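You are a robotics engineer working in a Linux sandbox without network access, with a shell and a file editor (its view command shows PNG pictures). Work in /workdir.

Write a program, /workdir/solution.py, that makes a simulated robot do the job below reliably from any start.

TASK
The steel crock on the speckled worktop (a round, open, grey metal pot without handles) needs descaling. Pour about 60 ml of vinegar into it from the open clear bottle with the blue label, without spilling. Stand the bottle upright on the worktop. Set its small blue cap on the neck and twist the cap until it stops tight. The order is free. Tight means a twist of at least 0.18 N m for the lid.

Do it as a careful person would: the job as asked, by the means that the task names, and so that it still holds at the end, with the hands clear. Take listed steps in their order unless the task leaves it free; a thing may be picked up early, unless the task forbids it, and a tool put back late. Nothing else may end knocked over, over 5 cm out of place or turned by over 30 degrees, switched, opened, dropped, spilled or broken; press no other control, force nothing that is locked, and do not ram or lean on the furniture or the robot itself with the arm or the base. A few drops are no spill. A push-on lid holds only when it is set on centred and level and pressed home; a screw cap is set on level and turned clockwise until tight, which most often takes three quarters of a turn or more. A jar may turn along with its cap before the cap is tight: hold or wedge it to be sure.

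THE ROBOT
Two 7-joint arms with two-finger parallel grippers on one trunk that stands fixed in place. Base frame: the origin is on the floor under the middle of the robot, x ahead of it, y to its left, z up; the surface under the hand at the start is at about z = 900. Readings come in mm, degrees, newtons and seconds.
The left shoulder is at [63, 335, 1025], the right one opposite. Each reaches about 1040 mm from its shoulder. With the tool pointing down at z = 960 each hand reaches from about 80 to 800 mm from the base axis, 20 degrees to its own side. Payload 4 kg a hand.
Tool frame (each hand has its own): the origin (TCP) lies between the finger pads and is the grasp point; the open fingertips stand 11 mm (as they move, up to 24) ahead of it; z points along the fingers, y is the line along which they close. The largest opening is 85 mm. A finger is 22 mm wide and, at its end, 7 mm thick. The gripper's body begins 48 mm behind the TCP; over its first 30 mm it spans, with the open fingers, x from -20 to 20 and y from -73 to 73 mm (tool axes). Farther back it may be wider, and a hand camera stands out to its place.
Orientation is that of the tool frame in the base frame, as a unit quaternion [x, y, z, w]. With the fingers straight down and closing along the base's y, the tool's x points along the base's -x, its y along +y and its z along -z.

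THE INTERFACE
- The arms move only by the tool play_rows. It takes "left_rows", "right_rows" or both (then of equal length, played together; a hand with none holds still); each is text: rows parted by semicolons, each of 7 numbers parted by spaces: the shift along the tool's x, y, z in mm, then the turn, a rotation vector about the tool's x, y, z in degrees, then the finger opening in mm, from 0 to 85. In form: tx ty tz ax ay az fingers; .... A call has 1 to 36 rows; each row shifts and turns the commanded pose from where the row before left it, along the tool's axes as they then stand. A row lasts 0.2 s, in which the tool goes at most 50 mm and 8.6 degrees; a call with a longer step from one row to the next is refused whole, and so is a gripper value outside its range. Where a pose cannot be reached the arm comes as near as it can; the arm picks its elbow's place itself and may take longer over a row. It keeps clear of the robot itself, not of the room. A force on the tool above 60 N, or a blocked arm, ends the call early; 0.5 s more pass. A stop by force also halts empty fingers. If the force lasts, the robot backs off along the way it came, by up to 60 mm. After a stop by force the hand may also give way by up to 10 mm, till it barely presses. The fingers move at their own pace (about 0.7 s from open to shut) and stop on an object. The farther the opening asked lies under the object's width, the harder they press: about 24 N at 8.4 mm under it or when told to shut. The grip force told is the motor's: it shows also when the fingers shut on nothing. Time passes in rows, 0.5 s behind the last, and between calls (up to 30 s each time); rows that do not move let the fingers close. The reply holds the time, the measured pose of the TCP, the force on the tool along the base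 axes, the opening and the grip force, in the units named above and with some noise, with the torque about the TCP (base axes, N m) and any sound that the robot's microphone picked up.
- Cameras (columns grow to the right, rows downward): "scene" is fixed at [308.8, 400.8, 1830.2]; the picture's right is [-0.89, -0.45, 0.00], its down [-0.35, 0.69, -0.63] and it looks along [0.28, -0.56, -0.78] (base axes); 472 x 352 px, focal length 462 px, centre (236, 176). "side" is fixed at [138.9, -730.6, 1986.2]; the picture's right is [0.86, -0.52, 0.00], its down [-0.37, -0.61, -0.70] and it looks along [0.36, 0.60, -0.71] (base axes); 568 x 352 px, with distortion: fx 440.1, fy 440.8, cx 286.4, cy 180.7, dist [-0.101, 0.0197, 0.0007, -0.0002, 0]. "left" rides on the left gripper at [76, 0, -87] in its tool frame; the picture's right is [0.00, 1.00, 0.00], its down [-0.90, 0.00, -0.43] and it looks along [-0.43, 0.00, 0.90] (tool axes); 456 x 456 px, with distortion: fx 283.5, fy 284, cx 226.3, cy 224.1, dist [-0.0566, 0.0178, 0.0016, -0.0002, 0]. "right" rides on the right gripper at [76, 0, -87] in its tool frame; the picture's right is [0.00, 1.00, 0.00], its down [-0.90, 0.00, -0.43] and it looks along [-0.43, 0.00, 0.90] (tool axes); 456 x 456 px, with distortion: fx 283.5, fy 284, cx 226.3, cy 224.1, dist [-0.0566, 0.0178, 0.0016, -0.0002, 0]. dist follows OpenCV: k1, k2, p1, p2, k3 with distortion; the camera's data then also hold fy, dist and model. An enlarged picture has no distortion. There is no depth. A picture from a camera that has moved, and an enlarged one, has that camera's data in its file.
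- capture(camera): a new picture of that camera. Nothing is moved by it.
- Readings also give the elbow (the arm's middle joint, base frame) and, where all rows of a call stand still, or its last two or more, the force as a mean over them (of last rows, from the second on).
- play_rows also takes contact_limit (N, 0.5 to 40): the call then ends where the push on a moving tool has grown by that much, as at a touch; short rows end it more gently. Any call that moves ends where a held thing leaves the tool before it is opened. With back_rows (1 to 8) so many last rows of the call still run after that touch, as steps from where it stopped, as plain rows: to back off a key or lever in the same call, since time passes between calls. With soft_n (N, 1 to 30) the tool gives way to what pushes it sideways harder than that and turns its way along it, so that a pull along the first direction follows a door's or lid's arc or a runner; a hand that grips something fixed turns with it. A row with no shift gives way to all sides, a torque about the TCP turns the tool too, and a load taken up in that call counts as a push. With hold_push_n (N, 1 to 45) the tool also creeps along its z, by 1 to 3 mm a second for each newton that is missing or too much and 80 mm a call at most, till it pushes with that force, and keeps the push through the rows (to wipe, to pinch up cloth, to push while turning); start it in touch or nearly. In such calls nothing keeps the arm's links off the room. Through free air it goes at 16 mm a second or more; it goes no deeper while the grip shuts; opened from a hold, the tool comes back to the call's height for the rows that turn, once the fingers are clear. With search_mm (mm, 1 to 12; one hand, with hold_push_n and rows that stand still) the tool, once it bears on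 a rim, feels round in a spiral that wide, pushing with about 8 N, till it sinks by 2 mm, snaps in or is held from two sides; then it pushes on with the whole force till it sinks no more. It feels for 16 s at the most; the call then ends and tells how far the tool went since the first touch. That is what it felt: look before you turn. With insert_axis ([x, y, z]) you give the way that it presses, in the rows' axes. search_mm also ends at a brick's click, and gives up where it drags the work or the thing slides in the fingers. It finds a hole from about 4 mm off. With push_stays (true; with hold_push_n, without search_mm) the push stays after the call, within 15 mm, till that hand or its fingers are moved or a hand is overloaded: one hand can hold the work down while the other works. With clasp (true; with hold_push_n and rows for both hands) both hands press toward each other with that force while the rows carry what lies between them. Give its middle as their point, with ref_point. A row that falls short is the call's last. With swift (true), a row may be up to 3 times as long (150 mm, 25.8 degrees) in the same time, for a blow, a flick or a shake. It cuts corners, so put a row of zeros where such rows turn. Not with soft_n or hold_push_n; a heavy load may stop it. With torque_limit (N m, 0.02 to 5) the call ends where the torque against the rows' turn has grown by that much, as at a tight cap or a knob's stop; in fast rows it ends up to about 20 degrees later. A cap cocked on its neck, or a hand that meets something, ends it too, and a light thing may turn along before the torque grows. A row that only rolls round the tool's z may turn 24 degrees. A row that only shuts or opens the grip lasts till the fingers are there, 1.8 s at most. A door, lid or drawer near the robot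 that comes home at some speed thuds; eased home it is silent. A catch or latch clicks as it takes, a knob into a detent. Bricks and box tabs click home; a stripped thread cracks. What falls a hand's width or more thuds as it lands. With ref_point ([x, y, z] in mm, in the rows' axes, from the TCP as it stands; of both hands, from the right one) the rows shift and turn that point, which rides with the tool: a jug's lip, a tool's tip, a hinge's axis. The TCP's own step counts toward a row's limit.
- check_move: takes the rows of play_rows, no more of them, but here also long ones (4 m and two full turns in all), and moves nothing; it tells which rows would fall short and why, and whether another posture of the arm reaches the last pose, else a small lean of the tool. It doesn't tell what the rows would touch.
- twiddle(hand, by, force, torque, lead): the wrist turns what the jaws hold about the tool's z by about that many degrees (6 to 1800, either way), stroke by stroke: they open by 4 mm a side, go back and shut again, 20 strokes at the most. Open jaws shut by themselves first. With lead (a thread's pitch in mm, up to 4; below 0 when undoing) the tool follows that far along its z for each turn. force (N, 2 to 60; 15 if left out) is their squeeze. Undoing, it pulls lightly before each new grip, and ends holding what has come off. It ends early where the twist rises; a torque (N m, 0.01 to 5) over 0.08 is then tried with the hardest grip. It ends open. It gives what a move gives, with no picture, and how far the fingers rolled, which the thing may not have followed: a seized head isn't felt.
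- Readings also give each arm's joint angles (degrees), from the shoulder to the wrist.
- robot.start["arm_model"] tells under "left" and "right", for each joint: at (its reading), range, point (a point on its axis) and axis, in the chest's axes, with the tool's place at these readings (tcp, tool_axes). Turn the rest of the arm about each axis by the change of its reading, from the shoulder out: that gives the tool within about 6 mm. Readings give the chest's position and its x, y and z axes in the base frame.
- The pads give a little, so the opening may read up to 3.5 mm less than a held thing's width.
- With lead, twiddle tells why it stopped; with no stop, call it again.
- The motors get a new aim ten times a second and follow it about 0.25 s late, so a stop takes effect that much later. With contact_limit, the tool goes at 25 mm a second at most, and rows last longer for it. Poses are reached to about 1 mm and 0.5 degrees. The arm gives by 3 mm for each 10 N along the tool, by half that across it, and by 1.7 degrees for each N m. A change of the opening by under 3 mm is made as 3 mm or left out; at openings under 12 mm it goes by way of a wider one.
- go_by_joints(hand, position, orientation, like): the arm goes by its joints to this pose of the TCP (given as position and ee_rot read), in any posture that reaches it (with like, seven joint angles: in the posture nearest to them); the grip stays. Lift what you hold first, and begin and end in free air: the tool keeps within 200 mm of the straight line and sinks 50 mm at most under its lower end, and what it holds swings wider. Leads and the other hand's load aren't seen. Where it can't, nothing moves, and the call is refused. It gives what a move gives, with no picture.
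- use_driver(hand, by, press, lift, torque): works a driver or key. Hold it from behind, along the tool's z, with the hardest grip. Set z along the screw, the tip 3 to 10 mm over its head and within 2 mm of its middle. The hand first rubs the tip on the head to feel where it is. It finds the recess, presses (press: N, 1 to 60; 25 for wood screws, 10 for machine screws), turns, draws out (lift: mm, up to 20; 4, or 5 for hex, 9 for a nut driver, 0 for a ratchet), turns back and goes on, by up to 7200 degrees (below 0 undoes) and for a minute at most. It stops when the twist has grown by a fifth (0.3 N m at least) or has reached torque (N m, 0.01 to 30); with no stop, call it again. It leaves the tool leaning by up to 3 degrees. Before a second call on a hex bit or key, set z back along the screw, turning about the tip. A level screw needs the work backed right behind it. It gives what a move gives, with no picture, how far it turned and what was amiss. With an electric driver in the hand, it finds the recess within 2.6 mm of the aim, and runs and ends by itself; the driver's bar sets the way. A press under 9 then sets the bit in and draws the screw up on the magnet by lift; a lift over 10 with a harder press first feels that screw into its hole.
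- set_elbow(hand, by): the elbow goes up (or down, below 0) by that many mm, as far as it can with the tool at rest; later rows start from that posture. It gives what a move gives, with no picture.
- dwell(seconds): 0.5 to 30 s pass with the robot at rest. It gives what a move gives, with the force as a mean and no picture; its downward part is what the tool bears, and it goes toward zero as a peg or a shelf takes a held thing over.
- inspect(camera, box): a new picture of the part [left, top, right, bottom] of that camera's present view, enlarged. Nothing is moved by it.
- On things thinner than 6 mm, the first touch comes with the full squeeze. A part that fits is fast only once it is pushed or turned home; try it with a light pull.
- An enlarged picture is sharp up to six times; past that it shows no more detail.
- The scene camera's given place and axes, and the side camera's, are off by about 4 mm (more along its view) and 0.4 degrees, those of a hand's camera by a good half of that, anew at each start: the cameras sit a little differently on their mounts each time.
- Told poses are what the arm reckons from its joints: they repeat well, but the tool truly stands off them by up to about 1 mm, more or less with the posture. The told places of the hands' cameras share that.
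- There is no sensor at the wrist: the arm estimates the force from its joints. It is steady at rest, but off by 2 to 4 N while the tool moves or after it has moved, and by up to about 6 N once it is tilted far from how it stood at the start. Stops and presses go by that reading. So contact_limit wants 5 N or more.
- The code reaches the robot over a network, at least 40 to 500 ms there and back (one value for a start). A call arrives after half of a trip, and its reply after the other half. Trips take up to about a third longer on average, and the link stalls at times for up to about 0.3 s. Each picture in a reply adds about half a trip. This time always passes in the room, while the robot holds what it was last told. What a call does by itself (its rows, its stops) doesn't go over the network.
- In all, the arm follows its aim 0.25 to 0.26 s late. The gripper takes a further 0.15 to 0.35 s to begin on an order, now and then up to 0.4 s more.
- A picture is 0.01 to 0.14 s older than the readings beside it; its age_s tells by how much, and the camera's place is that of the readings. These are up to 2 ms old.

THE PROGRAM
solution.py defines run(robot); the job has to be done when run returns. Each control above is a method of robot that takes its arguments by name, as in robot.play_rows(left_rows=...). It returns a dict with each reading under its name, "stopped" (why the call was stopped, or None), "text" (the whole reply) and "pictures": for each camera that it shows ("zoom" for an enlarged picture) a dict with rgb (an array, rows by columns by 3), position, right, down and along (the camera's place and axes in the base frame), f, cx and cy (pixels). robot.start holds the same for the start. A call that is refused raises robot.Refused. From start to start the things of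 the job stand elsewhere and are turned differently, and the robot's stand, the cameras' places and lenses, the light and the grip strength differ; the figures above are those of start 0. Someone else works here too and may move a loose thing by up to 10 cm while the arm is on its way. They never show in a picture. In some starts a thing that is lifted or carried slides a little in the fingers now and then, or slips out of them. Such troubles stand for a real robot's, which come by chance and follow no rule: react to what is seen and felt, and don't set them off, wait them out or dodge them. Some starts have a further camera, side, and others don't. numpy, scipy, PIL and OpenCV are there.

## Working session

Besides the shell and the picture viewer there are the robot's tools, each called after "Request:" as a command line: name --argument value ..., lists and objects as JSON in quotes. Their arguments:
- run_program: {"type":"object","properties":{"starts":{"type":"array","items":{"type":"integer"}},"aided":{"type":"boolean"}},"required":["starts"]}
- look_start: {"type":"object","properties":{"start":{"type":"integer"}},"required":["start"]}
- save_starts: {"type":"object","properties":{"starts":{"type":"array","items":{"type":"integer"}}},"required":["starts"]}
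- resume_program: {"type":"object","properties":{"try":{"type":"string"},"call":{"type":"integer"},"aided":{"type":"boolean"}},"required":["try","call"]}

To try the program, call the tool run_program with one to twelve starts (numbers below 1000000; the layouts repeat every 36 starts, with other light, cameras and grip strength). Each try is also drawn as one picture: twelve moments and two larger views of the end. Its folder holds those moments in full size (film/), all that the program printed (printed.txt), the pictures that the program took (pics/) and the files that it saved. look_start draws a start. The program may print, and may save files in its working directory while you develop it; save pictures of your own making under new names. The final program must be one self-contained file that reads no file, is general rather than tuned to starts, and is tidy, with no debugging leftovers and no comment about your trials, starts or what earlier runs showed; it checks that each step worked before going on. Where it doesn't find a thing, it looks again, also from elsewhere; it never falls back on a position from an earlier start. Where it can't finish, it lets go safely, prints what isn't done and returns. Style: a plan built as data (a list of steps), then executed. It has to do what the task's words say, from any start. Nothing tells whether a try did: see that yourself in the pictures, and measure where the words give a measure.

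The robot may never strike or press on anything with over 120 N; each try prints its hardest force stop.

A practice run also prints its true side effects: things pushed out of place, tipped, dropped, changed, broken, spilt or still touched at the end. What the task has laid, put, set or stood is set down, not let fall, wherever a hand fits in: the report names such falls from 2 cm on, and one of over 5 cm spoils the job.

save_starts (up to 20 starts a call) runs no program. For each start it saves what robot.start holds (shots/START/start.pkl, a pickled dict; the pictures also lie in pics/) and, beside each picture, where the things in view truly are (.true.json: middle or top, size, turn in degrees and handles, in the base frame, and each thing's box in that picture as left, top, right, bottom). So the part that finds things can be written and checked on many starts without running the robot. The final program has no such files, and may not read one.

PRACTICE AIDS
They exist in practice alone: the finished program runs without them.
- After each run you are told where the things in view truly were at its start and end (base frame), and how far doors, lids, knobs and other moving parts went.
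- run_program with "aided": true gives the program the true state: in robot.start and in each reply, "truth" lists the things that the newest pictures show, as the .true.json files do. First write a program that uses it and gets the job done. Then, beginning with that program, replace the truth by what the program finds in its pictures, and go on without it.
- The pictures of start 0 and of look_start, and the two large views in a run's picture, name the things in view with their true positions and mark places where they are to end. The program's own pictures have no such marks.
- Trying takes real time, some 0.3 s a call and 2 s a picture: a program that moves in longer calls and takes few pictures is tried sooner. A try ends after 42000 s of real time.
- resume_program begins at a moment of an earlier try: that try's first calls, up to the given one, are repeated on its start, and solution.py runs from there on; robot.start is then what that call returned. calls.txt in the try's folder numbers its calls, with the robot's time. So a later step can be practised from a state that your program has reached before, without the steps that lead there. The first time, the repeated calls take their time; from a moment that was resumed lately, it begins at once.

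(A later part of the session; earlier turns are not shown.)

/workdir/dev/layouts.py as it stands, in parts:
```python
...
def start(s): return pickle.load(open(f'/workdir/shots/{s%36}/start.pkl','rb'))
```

```bash
cd /workdir; ls -la . src dev runs
```

```text
.:
total 56
drwxr-xr-x  9 agent agent 4096 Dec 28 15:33 .
drwxr-xr-x 22 root  root  4096 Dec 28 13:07 ..
drwxr-xr-x  2 agent agent 4096 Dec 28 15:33 dev
-rw-r--r--  1 agent agent  630 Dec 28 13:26 mont.py
drwxr-xr-x  2 agent agent 4096 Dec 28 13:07 pics
drwxr-xr-x 15 agent agent 4096 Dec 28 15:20 runs
drwxr-xr-x 38 agent agent 4096 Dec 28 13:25 shots
-rw-r--r--  1 agent agent 7608 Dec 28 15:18 solution.py
drwxr-xr-x  2 agent agent 4096 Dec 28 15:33 src
drwxr-xr-x  3 agent agent 4096 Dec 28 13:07 start0
-rw-r--r--  1 agent agent  509 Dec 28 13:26 summ.py
drwxr-xr-x  2 agent agent 4096 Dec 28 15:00 v

dev:
total 56
drwxr-xr-x 2 agent agent 4096 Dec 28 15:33 .
drwxr-xr-x 9 agent agent 4096 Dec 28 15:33 ..
-rw-r--r-- 1 agent agent 3311 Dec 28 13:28 base.py
-rw-r--r-- 1 agent agent  934 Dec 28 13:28 e1.py
-rw-r--r-- 1 agent agent 1927 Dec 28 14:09 e2.py
-rw-r--r-- 1 agent agent 1465 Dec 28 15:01 e3.py
-rw-r--r-- 1 agent agent 1455 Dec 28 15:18 e4.py
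-rw-r--r-- 1 agent agent 2842 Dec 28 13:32 kin.py
-rw-r--r-- 1 agent agent  631 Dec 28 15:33 layouts.py
-rw-r--r-- 1 agent agent  612 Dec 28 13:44 showlog.py
-rw-r--r-- 1 agent agent  465 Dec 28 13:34 t1.py
-rw-r--r-- 1 agent agent  856 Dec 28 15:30 t2.py
-rw-r--r-- 1 agent agent  974 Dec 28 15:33 t3.py
-rw-r--r-- 1 agent agent  834 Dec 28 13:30 tile.py

runs:
total 60
drwxr-xr-x 15 agent agent 4096 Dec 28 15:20 .
drwxr-xr-x  9 agent agent 4096 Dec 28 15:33 ..
drwxr-xr-x  4 agent agent 4096 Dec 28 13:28 003_start25
drwxr-xr-x  4 agent agent 4096 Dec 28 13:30 004_start25
drwxr-xr-x  4 agent agent 4096 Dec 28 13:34 005_start25
drwxr-xr-x  4 agent agent 4096 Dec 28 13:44 006_start25
drwxr-xr-x  4 agent agent 4096 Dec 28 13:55 007_start25
drwxr-xr-x  4 agent agent 4096 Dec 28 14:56 008_start25
drwxr-xr-x  4 agent agent 4096 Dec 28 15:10 009_start25
drwxr-xr-x  4 agent agent 4096 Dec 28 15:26 010_start133
drwxr-xr-x  4 agent agent 4096 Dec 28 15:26 010_start169
drwxr-xr-x  4 agent agent 4096 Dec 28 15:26 010_start205
drwxr-xr-x  4 agent agent 4096 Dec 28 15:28 010_start25
drwxr-xr-x  4 agent agent 4096 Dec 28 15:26 010_start61
drwxr-xr-x  4 agent agent 4096 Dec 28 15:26 010_start97

src:
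total 32
drwxr-xr-x 2 agent agent  4096 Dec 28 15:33 .
drwxr-xr-x 9 agent agent  4096 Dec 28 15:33 ..
-rw-r--r-- 1 agent agent 19358 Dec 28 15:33 core.py
-rw-r--r-- 1 agent agent  2694 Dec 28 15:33 plan.py
```

```bash
cd /workdir; cat src/core.py
```

```text
"""Pour 60 ml of vinegar into the steel crock, stand the bottle up and screw its cap on.

One hand (the holder) takes the bottle from the side, reads the level with its camera and tilts
the bottle to the angle at which 60 ml less stay in it. The other hand (the helper) watches the
crock, then fetches the cap and twists it on while the holder steadies the bottle.
Lengths are in mm, angles in degrees, places in the base frame.
"""
import cv2
import numpy as np
from scipy import ndimage, optimize
from scipy.spatial.transform import Rotation

# The things.
TOP = 900.0
BOTTLE_R, BOTTLE_H, MOUTH_R = 26.5, 186.0, 13.0
RING_R, RING_LOW, RING_HIGH = 16.0, 163.0, 167.0
LABEL_LOW, LABEL_HIGH = 8.0, 72.0
CAP_R, CAP_H = 16.0, 18.0
CROCK_R, CROCK_H = 58.0, 125.0
CLUTTER_H = 100.0

# The furniture, from the worktop's front edge and the sink's near edge.
WORKTOP_DEPTH = 596.0
CABINET_FROM, CABINET_Z = 285.0, 1465.0
TAP_FROM, TAP_SIDE, TAP_Z = 325.0, 210.0, 1270.0

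# How the bottle is held and carried.
GRIP_PITCH, GRIP_HEIGHT = 10.0, 58.0
STAND_OFF, CARRY_LIFT = 110.0, 35.0
FULL_ROLL = 106.0
OPEN = 85.0

UP = np.array([0.0, 0.0, 1.0])
OTHER = {"left": "right", "right": "left"}
SIDE = {"left": 1.0, "right": -1.0}
CAMERA_AT = np.array([76.0, 0.0, -87.0])
CAMERA_TILT = 25.4


class Failed(Exception):
    """A step could not be done."""


# ---------------------------------------------------------------- geometry

def unit(v):
    v = np.asarray(v, float)
    return v / np.linalg.norm(v, axis=-1, keepdims=True)


def heading(yaw):
    a = np.radians(yaw)
    return np.stack([np.cos(a), np.sin(a), np.zeros_like(a)], -1)


def bearing(v):
    return np.degrees(np.arctan2(v[..., 1], v[..., 0]))


def at_height(xy, z):
    xy = np.asarray(xy, float)
    return np.stack(np.broadcast_arrays(xy[..., 0], xy[..., 1], z), -1)


def tool_axes(yaw, pitch, roll=0.0):
    """Fingers toward `yaw`, `pitch` below level; the camera is on top at a roll of 0."""
    yaw, pitch, roll = np.broadcast_arrays(yaw, pitch, roll)
    level = Rotation.from_euler("ZYX", np.stack([yaw, pitch, roll], -1), degrees=True)
    return level.as_matrix() @ np.array([[0.0, 0, 1], [0, -1, 0], [1, 0, 0]])


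def turn_between(a, b):
    """The turn from axes a to axes b, as a rotation vector in a's own frame."""
    return Rotation.from_matrix(np.swapaxes(a, -1, -2) @ b).as_rotvec(degrees=True)


def between(p0, axes0, p1, axes1, t):
    turn = Rotation.from_rotvec(turn_between(axes0, axes1) * t, degrees=True).as_matrix()
    return p0 + (p1 - p0) * t, axes0 @ turn


def steps_for(p0, axes0, p1, axes1, shift, turn):
    far = np.linalg.norm(p1 - p0, axis=-1).max() / shift
    round_ = np.linalg.norm(turn_between(axes0, axes1), axis=-1).max() / turn
    return int(max(1, np.ceil(far), np.ceil(round_)))


class Grip:
    """Where the bottle sits in the holder, in the tool's axes."""

    def __init__(self, height=GRIP_HEIGHT, depth=0.0, pitch=GRIP_PITCH):
        a = np.radians(pitch)
        self.height, self.depth, self.pitch = height, depth, pitch
        self.axis = np.array([np.cos(a), 0.0, -np.sin(a)])
        self.ahead = np.array([np.sin(a), 0.0, np.cos(a)])
        self.foot = self.ahead * depth - self.axis * height

    def point(self, height):
        return self.foot + np.multiply.outer(height, self.axis)

    def balls(self):
        return self.point(np.array([27.0, 60, 92, 122, 148, 172])), np.array([27.0, 27, 27, 22, 16, 16])

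    def tilt(self, axes):
        return np.degrees(np.arccos(np.clip((axes @ self.axis)[..., 2], -1, 1)))

    def roll_for(self, tilt):
        a = np.radians(self.pitch)
        return np.degrees(np.arccos((np.cos(np.radians(tilt)) - np.sin(a) ** 2) / np.cos(a) ** 2))

    def upright(self, xy, yaw, lift=0.0):
        """The tool's pose with the bottle's foot `lift` above xy."""
        axes = tool_axes(yaw, self.pitch)
        return at_height(xy, TOP + lift) - axes @ self.foot, axes

    def pouring(self, crock, yaw, side, roll):
        """The tool's pose, rolled to one side, with the lip over the crock's middle."""
        axes = tool_axes(yaw, self.pitch, side * roll)
        axis = axes @ self.axis
        outward = unit(axis * [1, 1, 0])
        under = unit(axis * axis[..., 2:] - UP)
        tilt = self.tilt(axes)
        lip = at_height(crock, TOP + CROCK_H + np.interp(tilt, [60, 75, 90], [52, 34, 22]))
        lip = lip - outward * np.interp(tilt, [60, 80], [25, 12])[..., None]
        return lip - under * MOUTH_R - axes @ self.point(BOTTLE_H), axes

    def beside(self, crock, yaw, side):
        """Where the bottle stands upright before it is rolled toward the crock."""
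        return at_height(crock, TOP) + heading(yaw + 90.0 * side) * 155.0 + heading(yaw) * 15.0


# ---------------------------------------------------------------- the arms and the room

def hand_balls(opening):
    """Balls that cover the gripper, its camera and the wrist's camera housing."""
    w = opening / 2
    balls = np.array([
        [0, 0, -135, 44], [0, 0, -92, 42], [-42, 0, -95, 20], [76, 0, -87, 22], [55, 0, -108, 16],
        [52, 25, -162, 28], [52, -25, -162, 28], [0, 46, -64, 24], [0, -46, -64, 24],
        [0, w + 14, -38, 18], [0, -w - 14, -38, 18], [0, w + 2, -12, 12], [0, -w - 2, -12, 12],
        [0, w + 2, 8, 11], [0, -w - 2, 8, 11]], float)
    return balls[:, :3], balls[:, 3]


class Arm:
    """Kinematics of one arm, for many postures at once."""
    LINKS = [(1, 3, 0.3, 50), (1, 3, 0.55, 50), (1, 3, 0.8, 52), (3, 5, 0.0, 68), (3, 5, 0.25, 50),
             (3, 5, 0.5, 48), (3, 5, 0.75, 50), (5, 6, 0.0, 60), (5, 6, 0.4, 46), (5, 6, 0.75, 44)]

    def __init__(self, start, name):
        model, chest = start["arm_model"][name], np.array(start["chest axes"]).T
        origin = np.array(start["chest position"])
        self.axis = unit(np.array(model["axis"]) @ chest.T)
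        self.point = np.array(model["point"]) @ chest.T + origin
        self.zero = np.array(model["at"])
        self.low, self.high = np.array(model["range"]).T
        self.tcp = chest @ model["tcp"] + origin
        self.axes = Rotation.from_matrix(chest @ np.array(model["tool_axes"]).T).as_matrix()
        self.cross = [np.cross(np.eye(3), a) for a in self.axis]

    def forward(self, q):
        """The tool's place and axes, and each joint's axis and place."""
        angle = np.radians(np.atleast_2d(q) - self.zero)
        sin, cos = np.sin(angle)[..., None, None], np.cos(angle)[..., None, None]
        turn, shift = np.tile(np.eye(3), (len(angle), 1, 1)), np.zeros((len(angle), 3))
        axes, points = [], []
        for i, k in enumerate(self.cross):
            axes.append(turn @ self.axis[i])
            points.append(turn @ self.point[i] + shift)
            turn = turn @ (np.eye(3) + sin[:, i] * k + (1 - cos[:, i]) * (k @ k))
            shift = points[-1] - turn @ self.point[i]
        return turn @ self.tcp + shift, turn @ self.axes, np.stack(axes, 1), np.stack(points, 1)

    def follow(self, q, p, axes, rounds=2):
        """Least joint motion from q to a pose, as the arm itself moves; and what is missing."""
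        for left in range(rounds, -1, -1):
            tcp, now, joint_axes, points = self.forward(q)
            twist = np.cross(now, axes, axis=-2).sum(-1) / 2
            away = np.einsum("...ij,...ij->...", now, axes) < 1
            twist[away] = unit(twist[away] + 1e-6)
            error = np.hstack([(p - tcp) / 300, twist])
            if not left:
                return q, np.linalg.norm(error, axis=1) * 300
            jac = np.concatenate([np.cross(joint_axes, tcp[:, None] - points) / 300, joint_axes], 2)
            square = jac.transpose(0, 2, 1) @ jac + 1e-4 * np.eye(6)
            step = (jac @ np.linalg.solve(square, error[..., None]))[..., 0]
            q = q + np.degrees(step / np.maximum(1, 2 * np.abs(step).max(1, keepdims=True)))

    def slack(self, q):
        """Degrees to the nearest joint limit."""
        return np.minimum(q - self.low, self.high - q).min(-1)

    def seeds(self, count):
        """Varied postures with the elbow up, to start the search for a pose from."""
        low, high = [-80, 5, -80, 30, -170, -110, -170], [80, 60, 80, 130, 170, 110, 170]
        return np.random.default_rng(count).uniform(low, high, (count, 7))

    def balls(self, q, opening, load=None):
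        """Centres and radii of balls that cover the arm, the hand and what it holds."""
        tcp, axes, _, points = self.forward(q)
        local, radii = hand_balls(opening)
        if load is not None:
            local, radii = np.vstack([local, load[0]]), np.r_[radii, load[1]]
        links = np.stack([points[:, a] * (1 - t) + points[:, b] * t for a, b, t, _ in self.LINKS], 1)
        centres = np.concatenate([links, tcp[:, None] + local @ axes.transpose(0, 2, 1)], 1)
        return centres, np.r_[[link[3] for link in self.LINKS], radii]


def box_gap(points, low, high):
    out = np.maximum(np.array(low) - points, points - np.array(high))
    return np.linalg.norm(np.maximum(out, 0), axis=-1) + np.minimum(out.max(-1), 0)


class Room:
    """What an arm has to keep clear of: furniture, upright cylinders and the other arm."""

    def __init__(self, front, sink, cylinders=(), balls=None, floor=TOP):
        far = 1e4
        self.front, self.floor, self.cylinders, self.balls = front, floor, list(cylinders), balls
        self.boxes = [([front + WORKTOP_DEPTH - 20, -far, 0], [far, far, far]),
                      ([front + CABINET_FROM, -far, CABINET_Z], [far, far, far]),
                      ([front + TAP_FROM, sink + TAP_SIDE, 0], [far, sink + TAP_SIDE + 90, TAP_Z]),
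                      ([-far, -far, 0], [-150, far, far])]

    def gap(self, centres, radii):
        """The least free space round each set of balls; less is needed over the bare top."""
        x, y, z = np.moveaxis(centres, -1, 0)
        gap = np.hypot(np.maximum(self.front - 40 - x, 0), np.maximum(z - self.floor, 0)) + 20
        for low, high in self.boxes:
            gap = np.minimum(gap, box_gap(centres, low, high))
        for cx, cy, radius, height in self.cylinders:
            out, above = np.hypot(x - cx, y - cy) - radius, z - TOP - height
            gap = np.minimum(gap, np.hypot(np.maximum(out, 0), np.maximum(above, 0)) + 8)
        if self.balls is not None:
            others, sizes = self.balls
            square = (centres ** 2).sum(-1)[..., None] - 2 * centres @ others.T + (others ** 2).sum(-1)
            gap = np.minimum(gap, (np.sqrt(np.maximum(square, 0)) - sizes).min(-1) - 15)
        return (gap - radii).min(-1)


def safety(arm, q, room, opening, load=None):
    """1 and more is ample room and joint range, 0 is none."""
    centres, radii = arm.balls(q, opening, load)
    outer = slice(7, None)
    own = np.linalg.norm(centres[:, outer, None] - centres[:, None, :2], axis=-1).min(-1) - 50
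    base = np.hypot(np.linalg.norm(centres[:, outer, :2] - arm.point[0, :2], axis=-1),
                    np.maximum(centres[:, outer, 2] - arm.point[1, 2], 0)) - 60
    gap = np.minimum(room.gap(centres, radii), (np.minimum(own, base) - radii[outer]).min(-1))
    return np.minimum((gap - 10) / 15, (arm.slack(q) - 2) / 10)


class Routes:
    """Many candidate routes of one arm, grown together and thinned out as they go."""

    def __init__(self, arm, q):
        self.arm, self.q = arm, np.atleast_2d(np.array(q, float))
        self.p, self.axes = arm.forward(self.q)[:2]
        self.safe, self.cost = np.full(len(self.q), 1.5), np.zeros(len(self.q))
        self.notes = {}

    def __len__(self):
        return len(self.q)

    def __getitem__(self, name):
        return self.notes[name]

    def keep(self, index):
        self.q, self.p, self.axes = self.q[index], self.p[index], self.axes[index]
        self.safe, self.cost = self.safe[index], self.cost[index]
        self.notes = {name: value[index] for name, value in self.notes.items()}
        return self

    def fork(self, **choices):
        """Branch every route over all combinations of these choices."""
        for name, values in choices.items():
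            values, count = np.array(values, float), len(self)
            self.keep(np.repeat(np.arange(count), len(values)))
            self.notes[name] = values[np.tile(np.arange(len(values)), count)]
        return self

    def worth(self):
        return np.minimum(self.safe, 1) + 0.2 * np.minimum(self.safe, 1.5) - self.cost

    def best(self, count):
        return self.keep(np.argsort(-self.worth())[:count])

    def rate(self, room, opening, load, missing):
        now = safety(self.arm, self.q, room, opening, load)
        self.safe = np.minimum(self.safe, np.where(missing < 2, now, -1))
        return self.safe > 0

    def jump(self, p, axes, room, opening=OPEN, load=None):
        """Begin at these poses, in whatever posture lies near each route's present one."""
        if not len(self):
            return self
        p, axes = np.broadcast_to(p, self.p.shape), np.broadcast_to(axes, self.axes.shape)
        q, missing = self.arm.follow(self.q, p, axes, 25)
        self.q, self.p, self.axes = (q + 180) % 360 - 180, p, axes
        self.notes["posture"] = self.q
        elbow = self.arm.forward(self.q)[3][:, 3]
        self.cost = self.cost + np.maximum(1330 - elbow[:, 2], 0) / 1500 + (self.q[:, 1] < 0) * 0.2
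        return self.keep(self.rate(room, opening, load, missing))

    def go(self, p, axes, room, opening=OPEN, load=None):
        """Go on along straight lines to these poses."""
        if not len(self):
            return self
        self.notes["to"] = np.broadcast_to(p, self.p.shape)
        self.notes["to_axes"] = np.broadcast_to(axes, self.axes.shape)
        count = steps_for(self.p, self.axes, self["to"], self["to_axes"], 30, 9)
        for left in range(count, 0, -1):
            self.p, self.axes = between(self.p, self.axes, self["to"], self["to_axes"], 1 / left)
            q, missing = self.arm.follow(self.q, self.p, self.axes)
            self.cost = self.cost + np.abs(q - self.q).max(1) / 2500
            self.q = q
            if not len(self.keep(self.rate(room, opening, load, missing))):
                break
        return self

    def winner(self):
        if not len(self):
            return None
        self.best(1)
        return {"safe": self.safe[0], "worth": self.worth()[0], "q": self.q[0],
                **{name: value[0] for name, value in self.notes.items()}}


def joint_path(arm, q0, q1, room, opening):
    """Postures from q0 to q1, straight in the joints or by way of one more posture."""
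    rng = np.random.default_rng(0)
    vias = (q0 + q1) / 2 + np.vstack([np.zeros(7), rng.normal(0, 1, (600, 7)) * rng.uniform(10, 50, (600, 1))])
    t = np.linspace(0, 1, 13)[:, None, None]
    paths = np.concatenate([q0 + (vias - q0) * t, (vias + (q1 - vias) * t)[1:]])
    ends = safety(arm, np.array([q0, q1]), room, opening).min()
    safe = safety(arm, paths[1:-1].reshape(-1, 7), room, opening).reshape(-1, len(vias)).min(0)
    length = np.linalg.norm(vias - q0, axis=1) + np.linalg.norm(vias - q1, axis=1)
    best = np.argmax(np.minimum(safe, 2) - length / 400)
    if safe[best] < min(0.2, ends - 0.1):
        return None
    hops = []
    for a, b in [(q0, q1)] if best == 0 else [(q0, vias[best]), (vias[best], q1)]:
        count = int(np.ceil(np.abs(b - a).max() / 50))
        hops += [a + (b - a) * (i + 1) / count for i in range(count)]
    return hops


# ---------------------------------------------------------------- the robot

class Rig:
    """The robot's controls, with the commanded poses kept track of."""

    def __init__(self, robot):
        self.robot, self.now = robot, robot.start
        self.arm = {hand: Arm(robot.start, hand) for hand in SIDE}
        self.aim = {hand: self.pose(hand) for hand in SIDE}
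        self.opening = {hand: OPEN for hand in SIDE}

    def call(self, name, **arguments):
        reply = getattr(self.robot, name)(**arguments)
        if "left_position" in reply:
            self.now = reply
        return reply

    def pose(self, hand):
        return np.array(self.now[hand + "_position"]), Rotation.from_quat(self.now[hand + "_ee_rot"]).as_matrix()

    def joints(self, hand):
        return np.array(self.now[hand + "_joint angles"])

    def width(self, hand):
        return self.now[hand + "_width"]

    def balls(self, hand):
        centres, radii = self.arm[hand].balls(self.joints(hand), self.width(hand))
        return centres[0], radii

    def arrived(self, hand):
        (p, axes), (aim, aim_axes) = self.pose(hand), self.aim[hand]
        return np.linalg.norm(p - aim) < 5 and np.linalg.norm(turn_between(axes, aim_axes)) < 2.5

    def play(self, hand, poses, **options):
        """One row to each pose; true if the hand got there without a stop."""
        for first in range(0, len(poses), 36):
            rows = []
            for p, axes in poses[first:first + 36]:
                aim, aim_axes = self.aim[hand]
                row = [*(aim_axes.T @ (p - aim)), *turn_between(aim_axes, axes), self.opening[hand]]
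                rows.append(" ".join(f"{value:.3f}" for value in row))
                self.aim[hand] = (p, axes)
            reply = self.call("play_rows", **{hand + "_rows": ";".join(rows)}, **options)
            if reply["stopped"] or not self.arrived(hand):
                self.aim[hand] = self.pose(hand)
                return False
        return True

    def move(self, hand, *goals, shift=25.0, turn=6.0, **options):
        """Straight lines through the goals, at most `shift` mm and `turn` degrees a row."""
        poses, last = [], self.aim[hand]
        for goal in goals:
            count = steps_for(*last, *goal, shift, turn)
            poses += [between(*last, *goal, (i + 1) / count) for i in range(count)]
            last = goal
        return self.play(hand, poses, **options)

    def shift(self, hand, by, **options):
        p, axes = self.aim[hand]
        return self.move(hand, (p + by, axes), **options)

    def fingers(self, hand, opening):
        self.opening[hand] = opening
        self.play(hand, [self.aim[hand]])
        return self.width(hand)

    def wait(self, seconds):
        self.call("dwell", seconds=seconds)

    def swing(self, hand, q, room):
        """Take the empty hand to a posture along a free way in the joints."""
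        arm = self.arm[hand]
        hops = joint_path(arm, self.joints(hand), q, room, self.width(hand))
        if hops is None:
            return False
        for hop in hops:
            p, axes = (value[0] for value in arm.forward(hop)[:2])
            try:
                reply = self.call("go_by_joints", hand=hand, position=p.tolist(), like=hop.tolist(),
                                  orientation=Rotation.from_matrix(axes).as_quat().tolist())
            except self.robot.Refused:
                return False
            self.aim[hand] = (p, axes)
            if reply["stopped"] or not self.arrived(hand):
                self.aim[hand] = self.pose(hand)
                return False
        return True

    def capture(self, camera):
        return Picture(self.call("capture", camera=camera)["pictures"][camera])

    def enlarge(self, camera, box):
        return Picture(self.call("inspect", camera=camera, box=[int(round(v)) for v in box])["pictures"]["zoom"])
```

```bash
cd /workdir; cat src/plan.py dev/t3.py dev/base.py dev/layouts.py dev/tile.py
```

```text
# ---------------------------------------------------------------- planning

def plan_grasp(routes, bottle, room, room_without_bottle):
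    """Grow routes that come down before the bottle, slide round it and lift it."""
    grip = Grip()
    routes.fork(grasp_yaw=np.arange(-135, 136, 15))
    p, axes = grip.upright(bottle, routes["grasp_yaw"])
    routes.jump(p - heading(routes["grasp_yaw"]) * STAND_OFF + UP * 120, axes, room)
    routes.go(routes.p - UP * 120, routes.axes, room)
    routes.go(*grip.upright(bottle, routes["grasp_yaw"]), room_without_bottle)
    return routes.go(routes.p + UP * CARRY_LIFT, routes.axes, room_without_bottle, 2 * BOTTLE_R)


def plan_pour(routes, grip, crock, room):
    """Grow routes that carry the bottle beside the crock, pour and come upright again."""
    held = dict(room=room, opening=2 * BOTTLE_R, load=grip.balls())
    routes.fork(pour_yaw=np.arange(-120, 121, 15), side=[-1, 1], carry_lift=[CARRY_LIFT, CROCK_H + 30])
    routes.keep(np.abs(routes["pour_yaw"] - bearing(routes.axes[:, :, 2])) < 110)
    routes.cost += (routes["carry_lift"] - CARRY_LIFT) / 400

    def beside(lift):
        return grip.upright(grip.beside(crock, routes["pour_yaw"], routes["side"]), routes["pour_yaw"], lift)

    def rolled(roll):
        return grip.pouring(crock, routes["pour_yaw"], routes["side"], roll)

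    legs = [lambda: (at_height(routes.p, TOP + grip.height + routes["carry_lift"]), routes.axes),
            lambda: beside(routes["carry_lift"]), lambda: rolled(60), lambda: rolled(FULL_ROLL),
            lambda: rolled(60), lambda: beside(CARRY_LIFT)]
    for leg in legs:
        if len(routes):
            routes.go(*leg(), **held)
    return routes


def plan_set_down(routes, grip, spots, room):
    """Grow routes that stand the bottle on one of the spots (x, y, cost) and draw back from it."""
    held = dict(room=room, opening=2 * BOTTLE_R, load=grip.balls())
    routes.fork(spot=spots, stand_yaw=np.arange(-105, 106, 15), return_lift=[CARRY_LIFT, CROCK_H + 30])
    routes.keep(np.abs(routes["stand_yaw"] - bearing(routes.axes[:, :, 2])) < 70)
    routes.cost += routes["spot"][:, 2] + (routes["return_lift"] - CARRY_LIFT) / 400
    legs = [(lambda: (at_height(routes.p, TOP + grip.height + routes["return_lift"]), routes.axes), held),
            (lambda: grip.upright(routes["spot"], routes["stand_yaw"], routes["return_lift"]), held),
            (lambda: grip.upright(routes["spot"], routes["stand_yaw"]), dict(room=room)),
            (lambda: (routes.p - heading(routes["stand_yaw"]) * 70, routes.axes), dict(room=room))]
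    for leg, how in legs:
        if len(routes):
            routes.go(*leg(), **how)
    return routes

import sys,time; sys.path.insert(0,'dev')
from layouts import *
exec(open('src/core.py').read()); exec(open('src/plan.py').read())
np.set_printoptions(precision=0,suppress=True,linewidth=200)
for s in range(36):
    L=layout(s); st=start(s); out=[]
    cyl=[(*L['crock'],58,125),(*L['cap'],16,18),(*L['plate'],108,22)]+([(*L['mug'],65,100)] if L['mug'] is not None else [])
    t=time.time()
    for h in SIDE:
        arm=Arm(st,h); r0=Room(L['front'],L['sink'],cyl); r1=Room(L['front'],L['sink'],cyl+[(*L['bottle'],27,186)])
        r=plan_grasp(Routes(arm,arm.seeds(40)),L['bottle'],r1,r0); n1=len(r)
        r=plan_pour(r.best(40),Grip(),L['crock'],r0); n2=len(r)
        w=r.winner()
        out.append(f"{h[0]} n {n1} {n2} "+('-'*50 if w is None else f"safe {w['safe']:.2f} worth {w['worth']:.2f} gy {w['grasp_yaw']:.0f} py {w['pour_yaw']:.0f} s {w['side']:.0f} lift {w['carry_lift']:.0f}"))
    print(s,L['bottle'],L['crock'],' | '.join(out),'%.1fs'%(time.time()-t))
import pickle, time
import numpy as np, cv2
from scipy.spatial.transform import Rotation as Rot

def unit(v):
    v=np.asarray(v,float); return v/np.linalg.norm(v)
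def rot(axis,deg): return Rot.from_rotvec(unit(axis)*np.radians(deg)).as_matrix()
def side_R(yaw,pitch):
    """tool z toward heading yaw, pitched down, camera on top"""
    y,p=np.radians([yaw,pitch])
    z=np.array([np.cos(y)*np.cos(p),np.sin(y)*np.cos(p),-np.sin(p)])
    x=np.array([np.cos(y)*np.sin(p),np.sin(y)*np.sin(p),np.cos(p)])
    return np.column_stack([x,np.cross(z,x),z])
class Dev:
    def __init__(s,robot):
        s.r=robot; s.last=robot.start; s.n=0; s.log=[]
        s.w={h:min(85,robot.start[h+'_width']) for h in('left','right')}
    def pose(s,h):
        return np.array(s.last[h+'_position']),Rot.from_quat(s.last[h+'_ee_rot']).as_matrix()
    def call(s,name,**k):
        r=getattr(s.r,name)(**k)
        if 'left_position' in r: s.last=r
        s.log.append((name,k,{a:b for a,b in r.items() if a!='pictures'}))
        if r.get('stopped'): print('STOPPED',name,r['stopped'])
        return r
    def path(s,h,poses,w=None,**k):
        if w is not None: s.w[h]=w
        p,R=s.pose(h); rows=[]
        for q,S in poses:
            rows.append(' '.join('%.3f'%v for v in [*(R.T@(q-p)),*Rot.from_matrix(R.T@S).as_rotvec(degrees=True),s.w[h]]))
            p,R=q,S
        for i in range(0,len(rows),36):
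            r=s.call('play_rows',**{h+'_rows':';'.join(rows[i:i+36])},**k)
            if r['stopped']: break
        return r
    def move(s,h,q,S=None,w=None,v=30,a=7,**k):
        p,R=s.pose(h); q=np.asarray(q,float)
        if S is None: S=R
        rv=Rot.from_matrix(R.T@S).as_rotvec()
        n=int(max(1,np.ceil(np.linalg.norm(q-p)/v),np.ceil(np.degrees(np.linalg.norm(rv))/a)))
        return s.path(h,[(p+(q-p)*t,R@Rot.from_rotvec(rv*t).as_matrix()) for t in np.arange(1,n+1)/n],w,**k)
    def joints(s,h,q,S,like=None):
        k={} if like is None else {'like':[float(x) for x in like]}
        return s.call('go_by_joints',hand=h,position=[float(x) for x in q],orientation=[float(x) for x in Rot.from_matrix(S).as_quat()],**k)
    def cap(s,c):
        r=s.call('capture',camera=c); return r['pictures'][c]
    def zoom(s,c,box):
        r=s.call('inspect',camera=c,box=[int(round(b)) for b in box]); return r['pictures']['zoom']
    def zoom_at(s,c,pic,P,half):
        u=project(pic,P); H,W=pic['rgb'].shape[:2]
        u=np.clip(u,half,[W-half,H-half])
        return s.zoom(c,[u[0]-half,u[1]-half,u[0]+half,u[1]+half])
    def show(s,h,tag=''):
        L=s.last; print(tag,'t',L['t'],h,L[h+'_position'],L[h+'_ee_rot'],'F',L[h+'_ft_force'],'M',L[h+'_moment'],'w',L[h+'_width'],L[h+'_grasp_force'],'q',L[h+'_joint angles'],'el',L[h+'_elbow'])
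    def save(s): pickle.dump(s.log,open('log.pkl','wb'))
def project(pic,P):
    d=np.asarray(P,float)-pic['position']
    z=d@pic['along']; x=d@pic['right']/z; y=d@pic['down']/z
    if 'dist' in pic:
        k1,k2,p1,p2,k3=pic['dist']; r=x*x+y*y; g=1+r*(k1+r*(k2+r*k3))
        x,y=x*g+2*p1*x*y+p2*(r+2*x*x),y*g+p1*(r+2*y*y)+2*p2*x*y
    return np.stack([pic['cx']+pic['f']*x,pic['cy']+pic.get('fy',pic['f'])*y],-1)
def truth(r,name):
    for t in r['truth']['things'] if isinstance(r['truth'],dict) else r['truth']:
        if t['name']==name: return t
import pickle,json,glob,numpy as np
def layout(s):
    s%=36; th={}
    for f in glob.glob(f'/workdir/shots/{s}/pics/*.true.json'):
        for t in json.load(open(f))['things']: th[t['name']]=t
    W=th['right kitchen unit worktop']['top']
    return dict(front=W[0]-298,sink=W[1]+790,bottle=np.array(th['condiment bottle']['centre'][:2]),yaw=th['condiment bottle']['yaw'],crock=np.array(th['steel crock']['centre'][:2]),cap=np.array([W[0],W[1]+538]),mug=np.array(th['mug']['centre'][:2]) if 'mug' in th else None,plate=np.array([W[0]+160,W[1]+18]))
def start(s): return pickle.load(open(f'/workdir/shots/{s%36}/start.pkl','rb'))
import sys,cv2,numpy as np
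def tile(files,out,cols=4,size=456,labels=None):
    ims=[]
    for i,f in enumerate(files):
        im=cv2.imread(f) if isinstance(f,str) else f
        h,w=im.shape[:2]; k=size/max(h,w)
        im=cv2.resize(im,(int(w*k),int(h*k)),interpolation=cv2.INTER_AREA if k<1 else cv2.INTER_CUBIC)
        c=np.zeros((size,size,3),np.uint8); c[:im.shape[0],:im.shape[1]]=im
        lab=labels[i] if labels else (f.split('/')[-1][:-4] if isinstance(f,str) else str(i))
        cv2.putText(c,str(lab),(3,14),0,0.5,(0,255,0),1); ims.append(c)
    while len(ims)%cols: ims.append(np.zeros_like(ims[0]))
    cv2.imwrite(out,np.vstack([np.hstack(ims[i:i+cols]) for i in range(0,len(ims),cols)]),[cv2.IMWRITE_JPEG_QUALITY,90])
if __name__=='__main__':
    tile(sys.argv[4:],sys.argv[1],int(sys.argv[2]),int(sys.argv[3]))
```

```bash
cd /workdir; cat dev/e4.py; ls runs/010_start133 runs/010_start133/pics; cat runs/010_start133/printed.txt | head -40; python3 -c "
import pickle
s=pickle.load(open('shots/0/start.pkl','rb'))
print(s.keys()); print({k:(v if k!='rgb' else v.shape) for k,v in s['pictures']['left'].items()})
print(s['text'][:3000])
"; cat shots/0/pics/*left.true.json
```

```text
def run(robot):
    d=Dev(robot); kl=Kin(robot.start,'left'); kr=Kin(robot.start,'right')
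    B=np.array(truth(d.call('capture',camera='right'),'condiment bottle')['centre'])*[1,1,0]+[0,0,900]
    S=side_R(-60,5); bt=np.array([np.cos(np.radians(5)),0,-np.sin(np.radians(5))])
    g=B+[0,0,65]; pre=g-S[:,2]*100
    q,m,_=best_posture(kl,[(pre+[0,0,150],S),(pre,S),(g,S),(g+[0,0,100],S)])
    d.move('right',[330,-450,1280])
    d.joints('left',pre+[0,0,150],S,q)
    d.move('left',pre)
    for i in range(4):
        B=np.array(truth(d.call('capture',camera='left'),'condiment bottle')['centre'])*[1,1,0]+[0,0,900]; g=B+[0,0,65]
        d.move('left',g-S[:,2]*70,S,v=15,w=85)
        d.move('left',g,S,v=15,w=85)
        d.move('left',g,w=0)
        if i==0:
            d.call('dwell',seconds=3)
            for k in range(2): d.zoom('left',[128,160,328,360])
        r=d.move('left',g+[0,0,50],v=10)
        b=truth(d.call('capture',camera='left'),'condiment bottle'); print(b['centre'][2]-d.pose('left')[0][2],b['tilt'],r['left_width'])
        if not r['stopped'] and r['left_width']>50: break
        d.move('left',d.pose('left')[0],w=85)
    p=g+[0,0,80]
    for phi in(60,75,-75):
        d.move('left',p,S@rot([0,0,1],-phi),a=3); d.call('dwell',seconds=3); d.zoom('left',[68,40,388,360])
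    d.move('left',p,S@rot([0,0,1],-70),a=4)
    d.move('left',p+[0,0,30],S@rot([0,0,1],-135),a=3); r=d.call('dwell',seconds=15)
    d.cap('left')
    d.save()
runs/010_start133:
calls.txt
film
film.png
log.pkl
pics
printed.txt
solution.py

runs/010_start133/pics:
000_left.json
000_left.png
000_right.json
000_right.png
000_scene.json
000_scene.png
000_side.json
000_side.png
001_right.json
001_right.png
006_left.json
006_left.png
013_zoom.json
013_zoom.png
014_zoom.json
014_zoom.png
016_left.json
016_left.png
020_zoom.json
020_zoom.png
024_zoom.json
024_zoom.png
030_zoom.json
030_zoom.png
038_left.json
038_left.png
27.899999999999977 0 52.0
dict_keys(['stopped', 'text', 't', 'left_position', 'left_ee_rot', 'left_ft_force', 'left_moment', 'left_width', 'left_grasp_force', 'left_joint angles', 'left_elbow', 'right_position', 'right_ee_rot', 'right_ft_force', 'right_moment', 'right_width', 'right_grasp_force', 'right_joint angles', 'right_elbow', 'chest position', 'chest axes', 'pictures', 'arm_model'])
{'position': array([ 279.9,  122.7, 1323.2]), 'right': array([0.0014, 1.    , 0.0013]), 'down': array([ 0.9031, -0.0018,  0.4295]), 'along': array([ 4.295e-01,  5.000e-04, -9.031e-01]), 'f': 283.5, 'cx': 226.3, 'cy': 224.1, 'fy': 284.0, 'dist': array([-0.0566,  0.0178,  0.0016, -0.0002,  0.    ]), 'model': 'radial', 'age_s': 0.045, 'rgb': (456, 456, 3)}
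t: 0.0
left_position: [356.0, 122.0, 1235.9]
left_ee_rot: [0.0, 1.0, 0.0, 0.0]
left_ft_force: [0.0, 0.0, 0.0]
left_moment: [0.0, 0.0, 0.0]
left_width: 85.1
left_grasp_force: 0.0
left_joint angles: [32.1, 9.1, -3.7, 61.4, 0.6, 109.5, 144.5]
left_elbow: [119.0, 299.8, 1440.1]
right_position: [326.2, -186.9, 1236.1]
right_ee_rot: [0.0, 1.0, 0.0, 0.0]
right_ft_force: [0.0, 0.0, 0.0]
right_moment: [0.0, 0.0, 0.0]
right_width: 85.1
right_grasp_force: 0.0
right_joint angles: [27.5, 0.6, -0.5, 70.8, 0.0, 108.6, 152.0]
right_elbow: [65.9, -333.2, 1446.0]
chest position: [-0.1, 0.1, 1025.1]
chest axes: [[1.0, -0.0002, 0.0], [0.0002, 1.0, 0.0], [0.0, 0.0, 1.0]]
{"time_s": 0.0, "things": [{"name": "condiment bottle", "centre": [510.0, -167.0, 993.0], "size": [53.0, 53.0, 186.0], "yaw": -23.0, "tilt": 0, "foot_top_z": [900.0, 1086.0], "box": [-8, 227, 74, 319]}, {"name": "steel crock", "centre": [858.0, 102.0, 962.0], "size": [116.0, 116.0, 125.0], "yaw": 113.0, "tilt": 0, "foot_top_z": [900.0, 1025.0], "box": [187, 358, 247, 431]}, {"name": "right kitchen unit worktop", "top": [630.0, -568.0, 900.0], "size": [1536.0, 596.0], "yaw": -90.0}, {"name": "mug", "centre": [473.0, -407.0, 944.0], "size": [118.0, 80.0, 88.0], "yaw": 79.0, "tilt": 0, "foot_top_z": [900.0, 988.0]}]}
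```

View /workdir/start0/pics/000_scene.png

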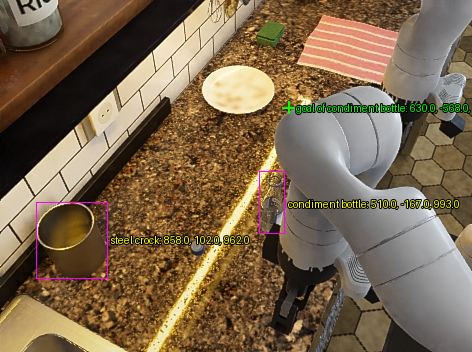

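```bash
cd /workdir; python3 dev/tile.py v/a.jpg 3 456 shots/0/pics/000_left.png shots/0/pics/000_right.png runs/010_start133/pics/006_left.png runs/010_start133/pics/013_zoom.png runs/010_start133/pics/024_zoom.png runs/010_start133/pics/016_left.png
```

```text
(no output)
```

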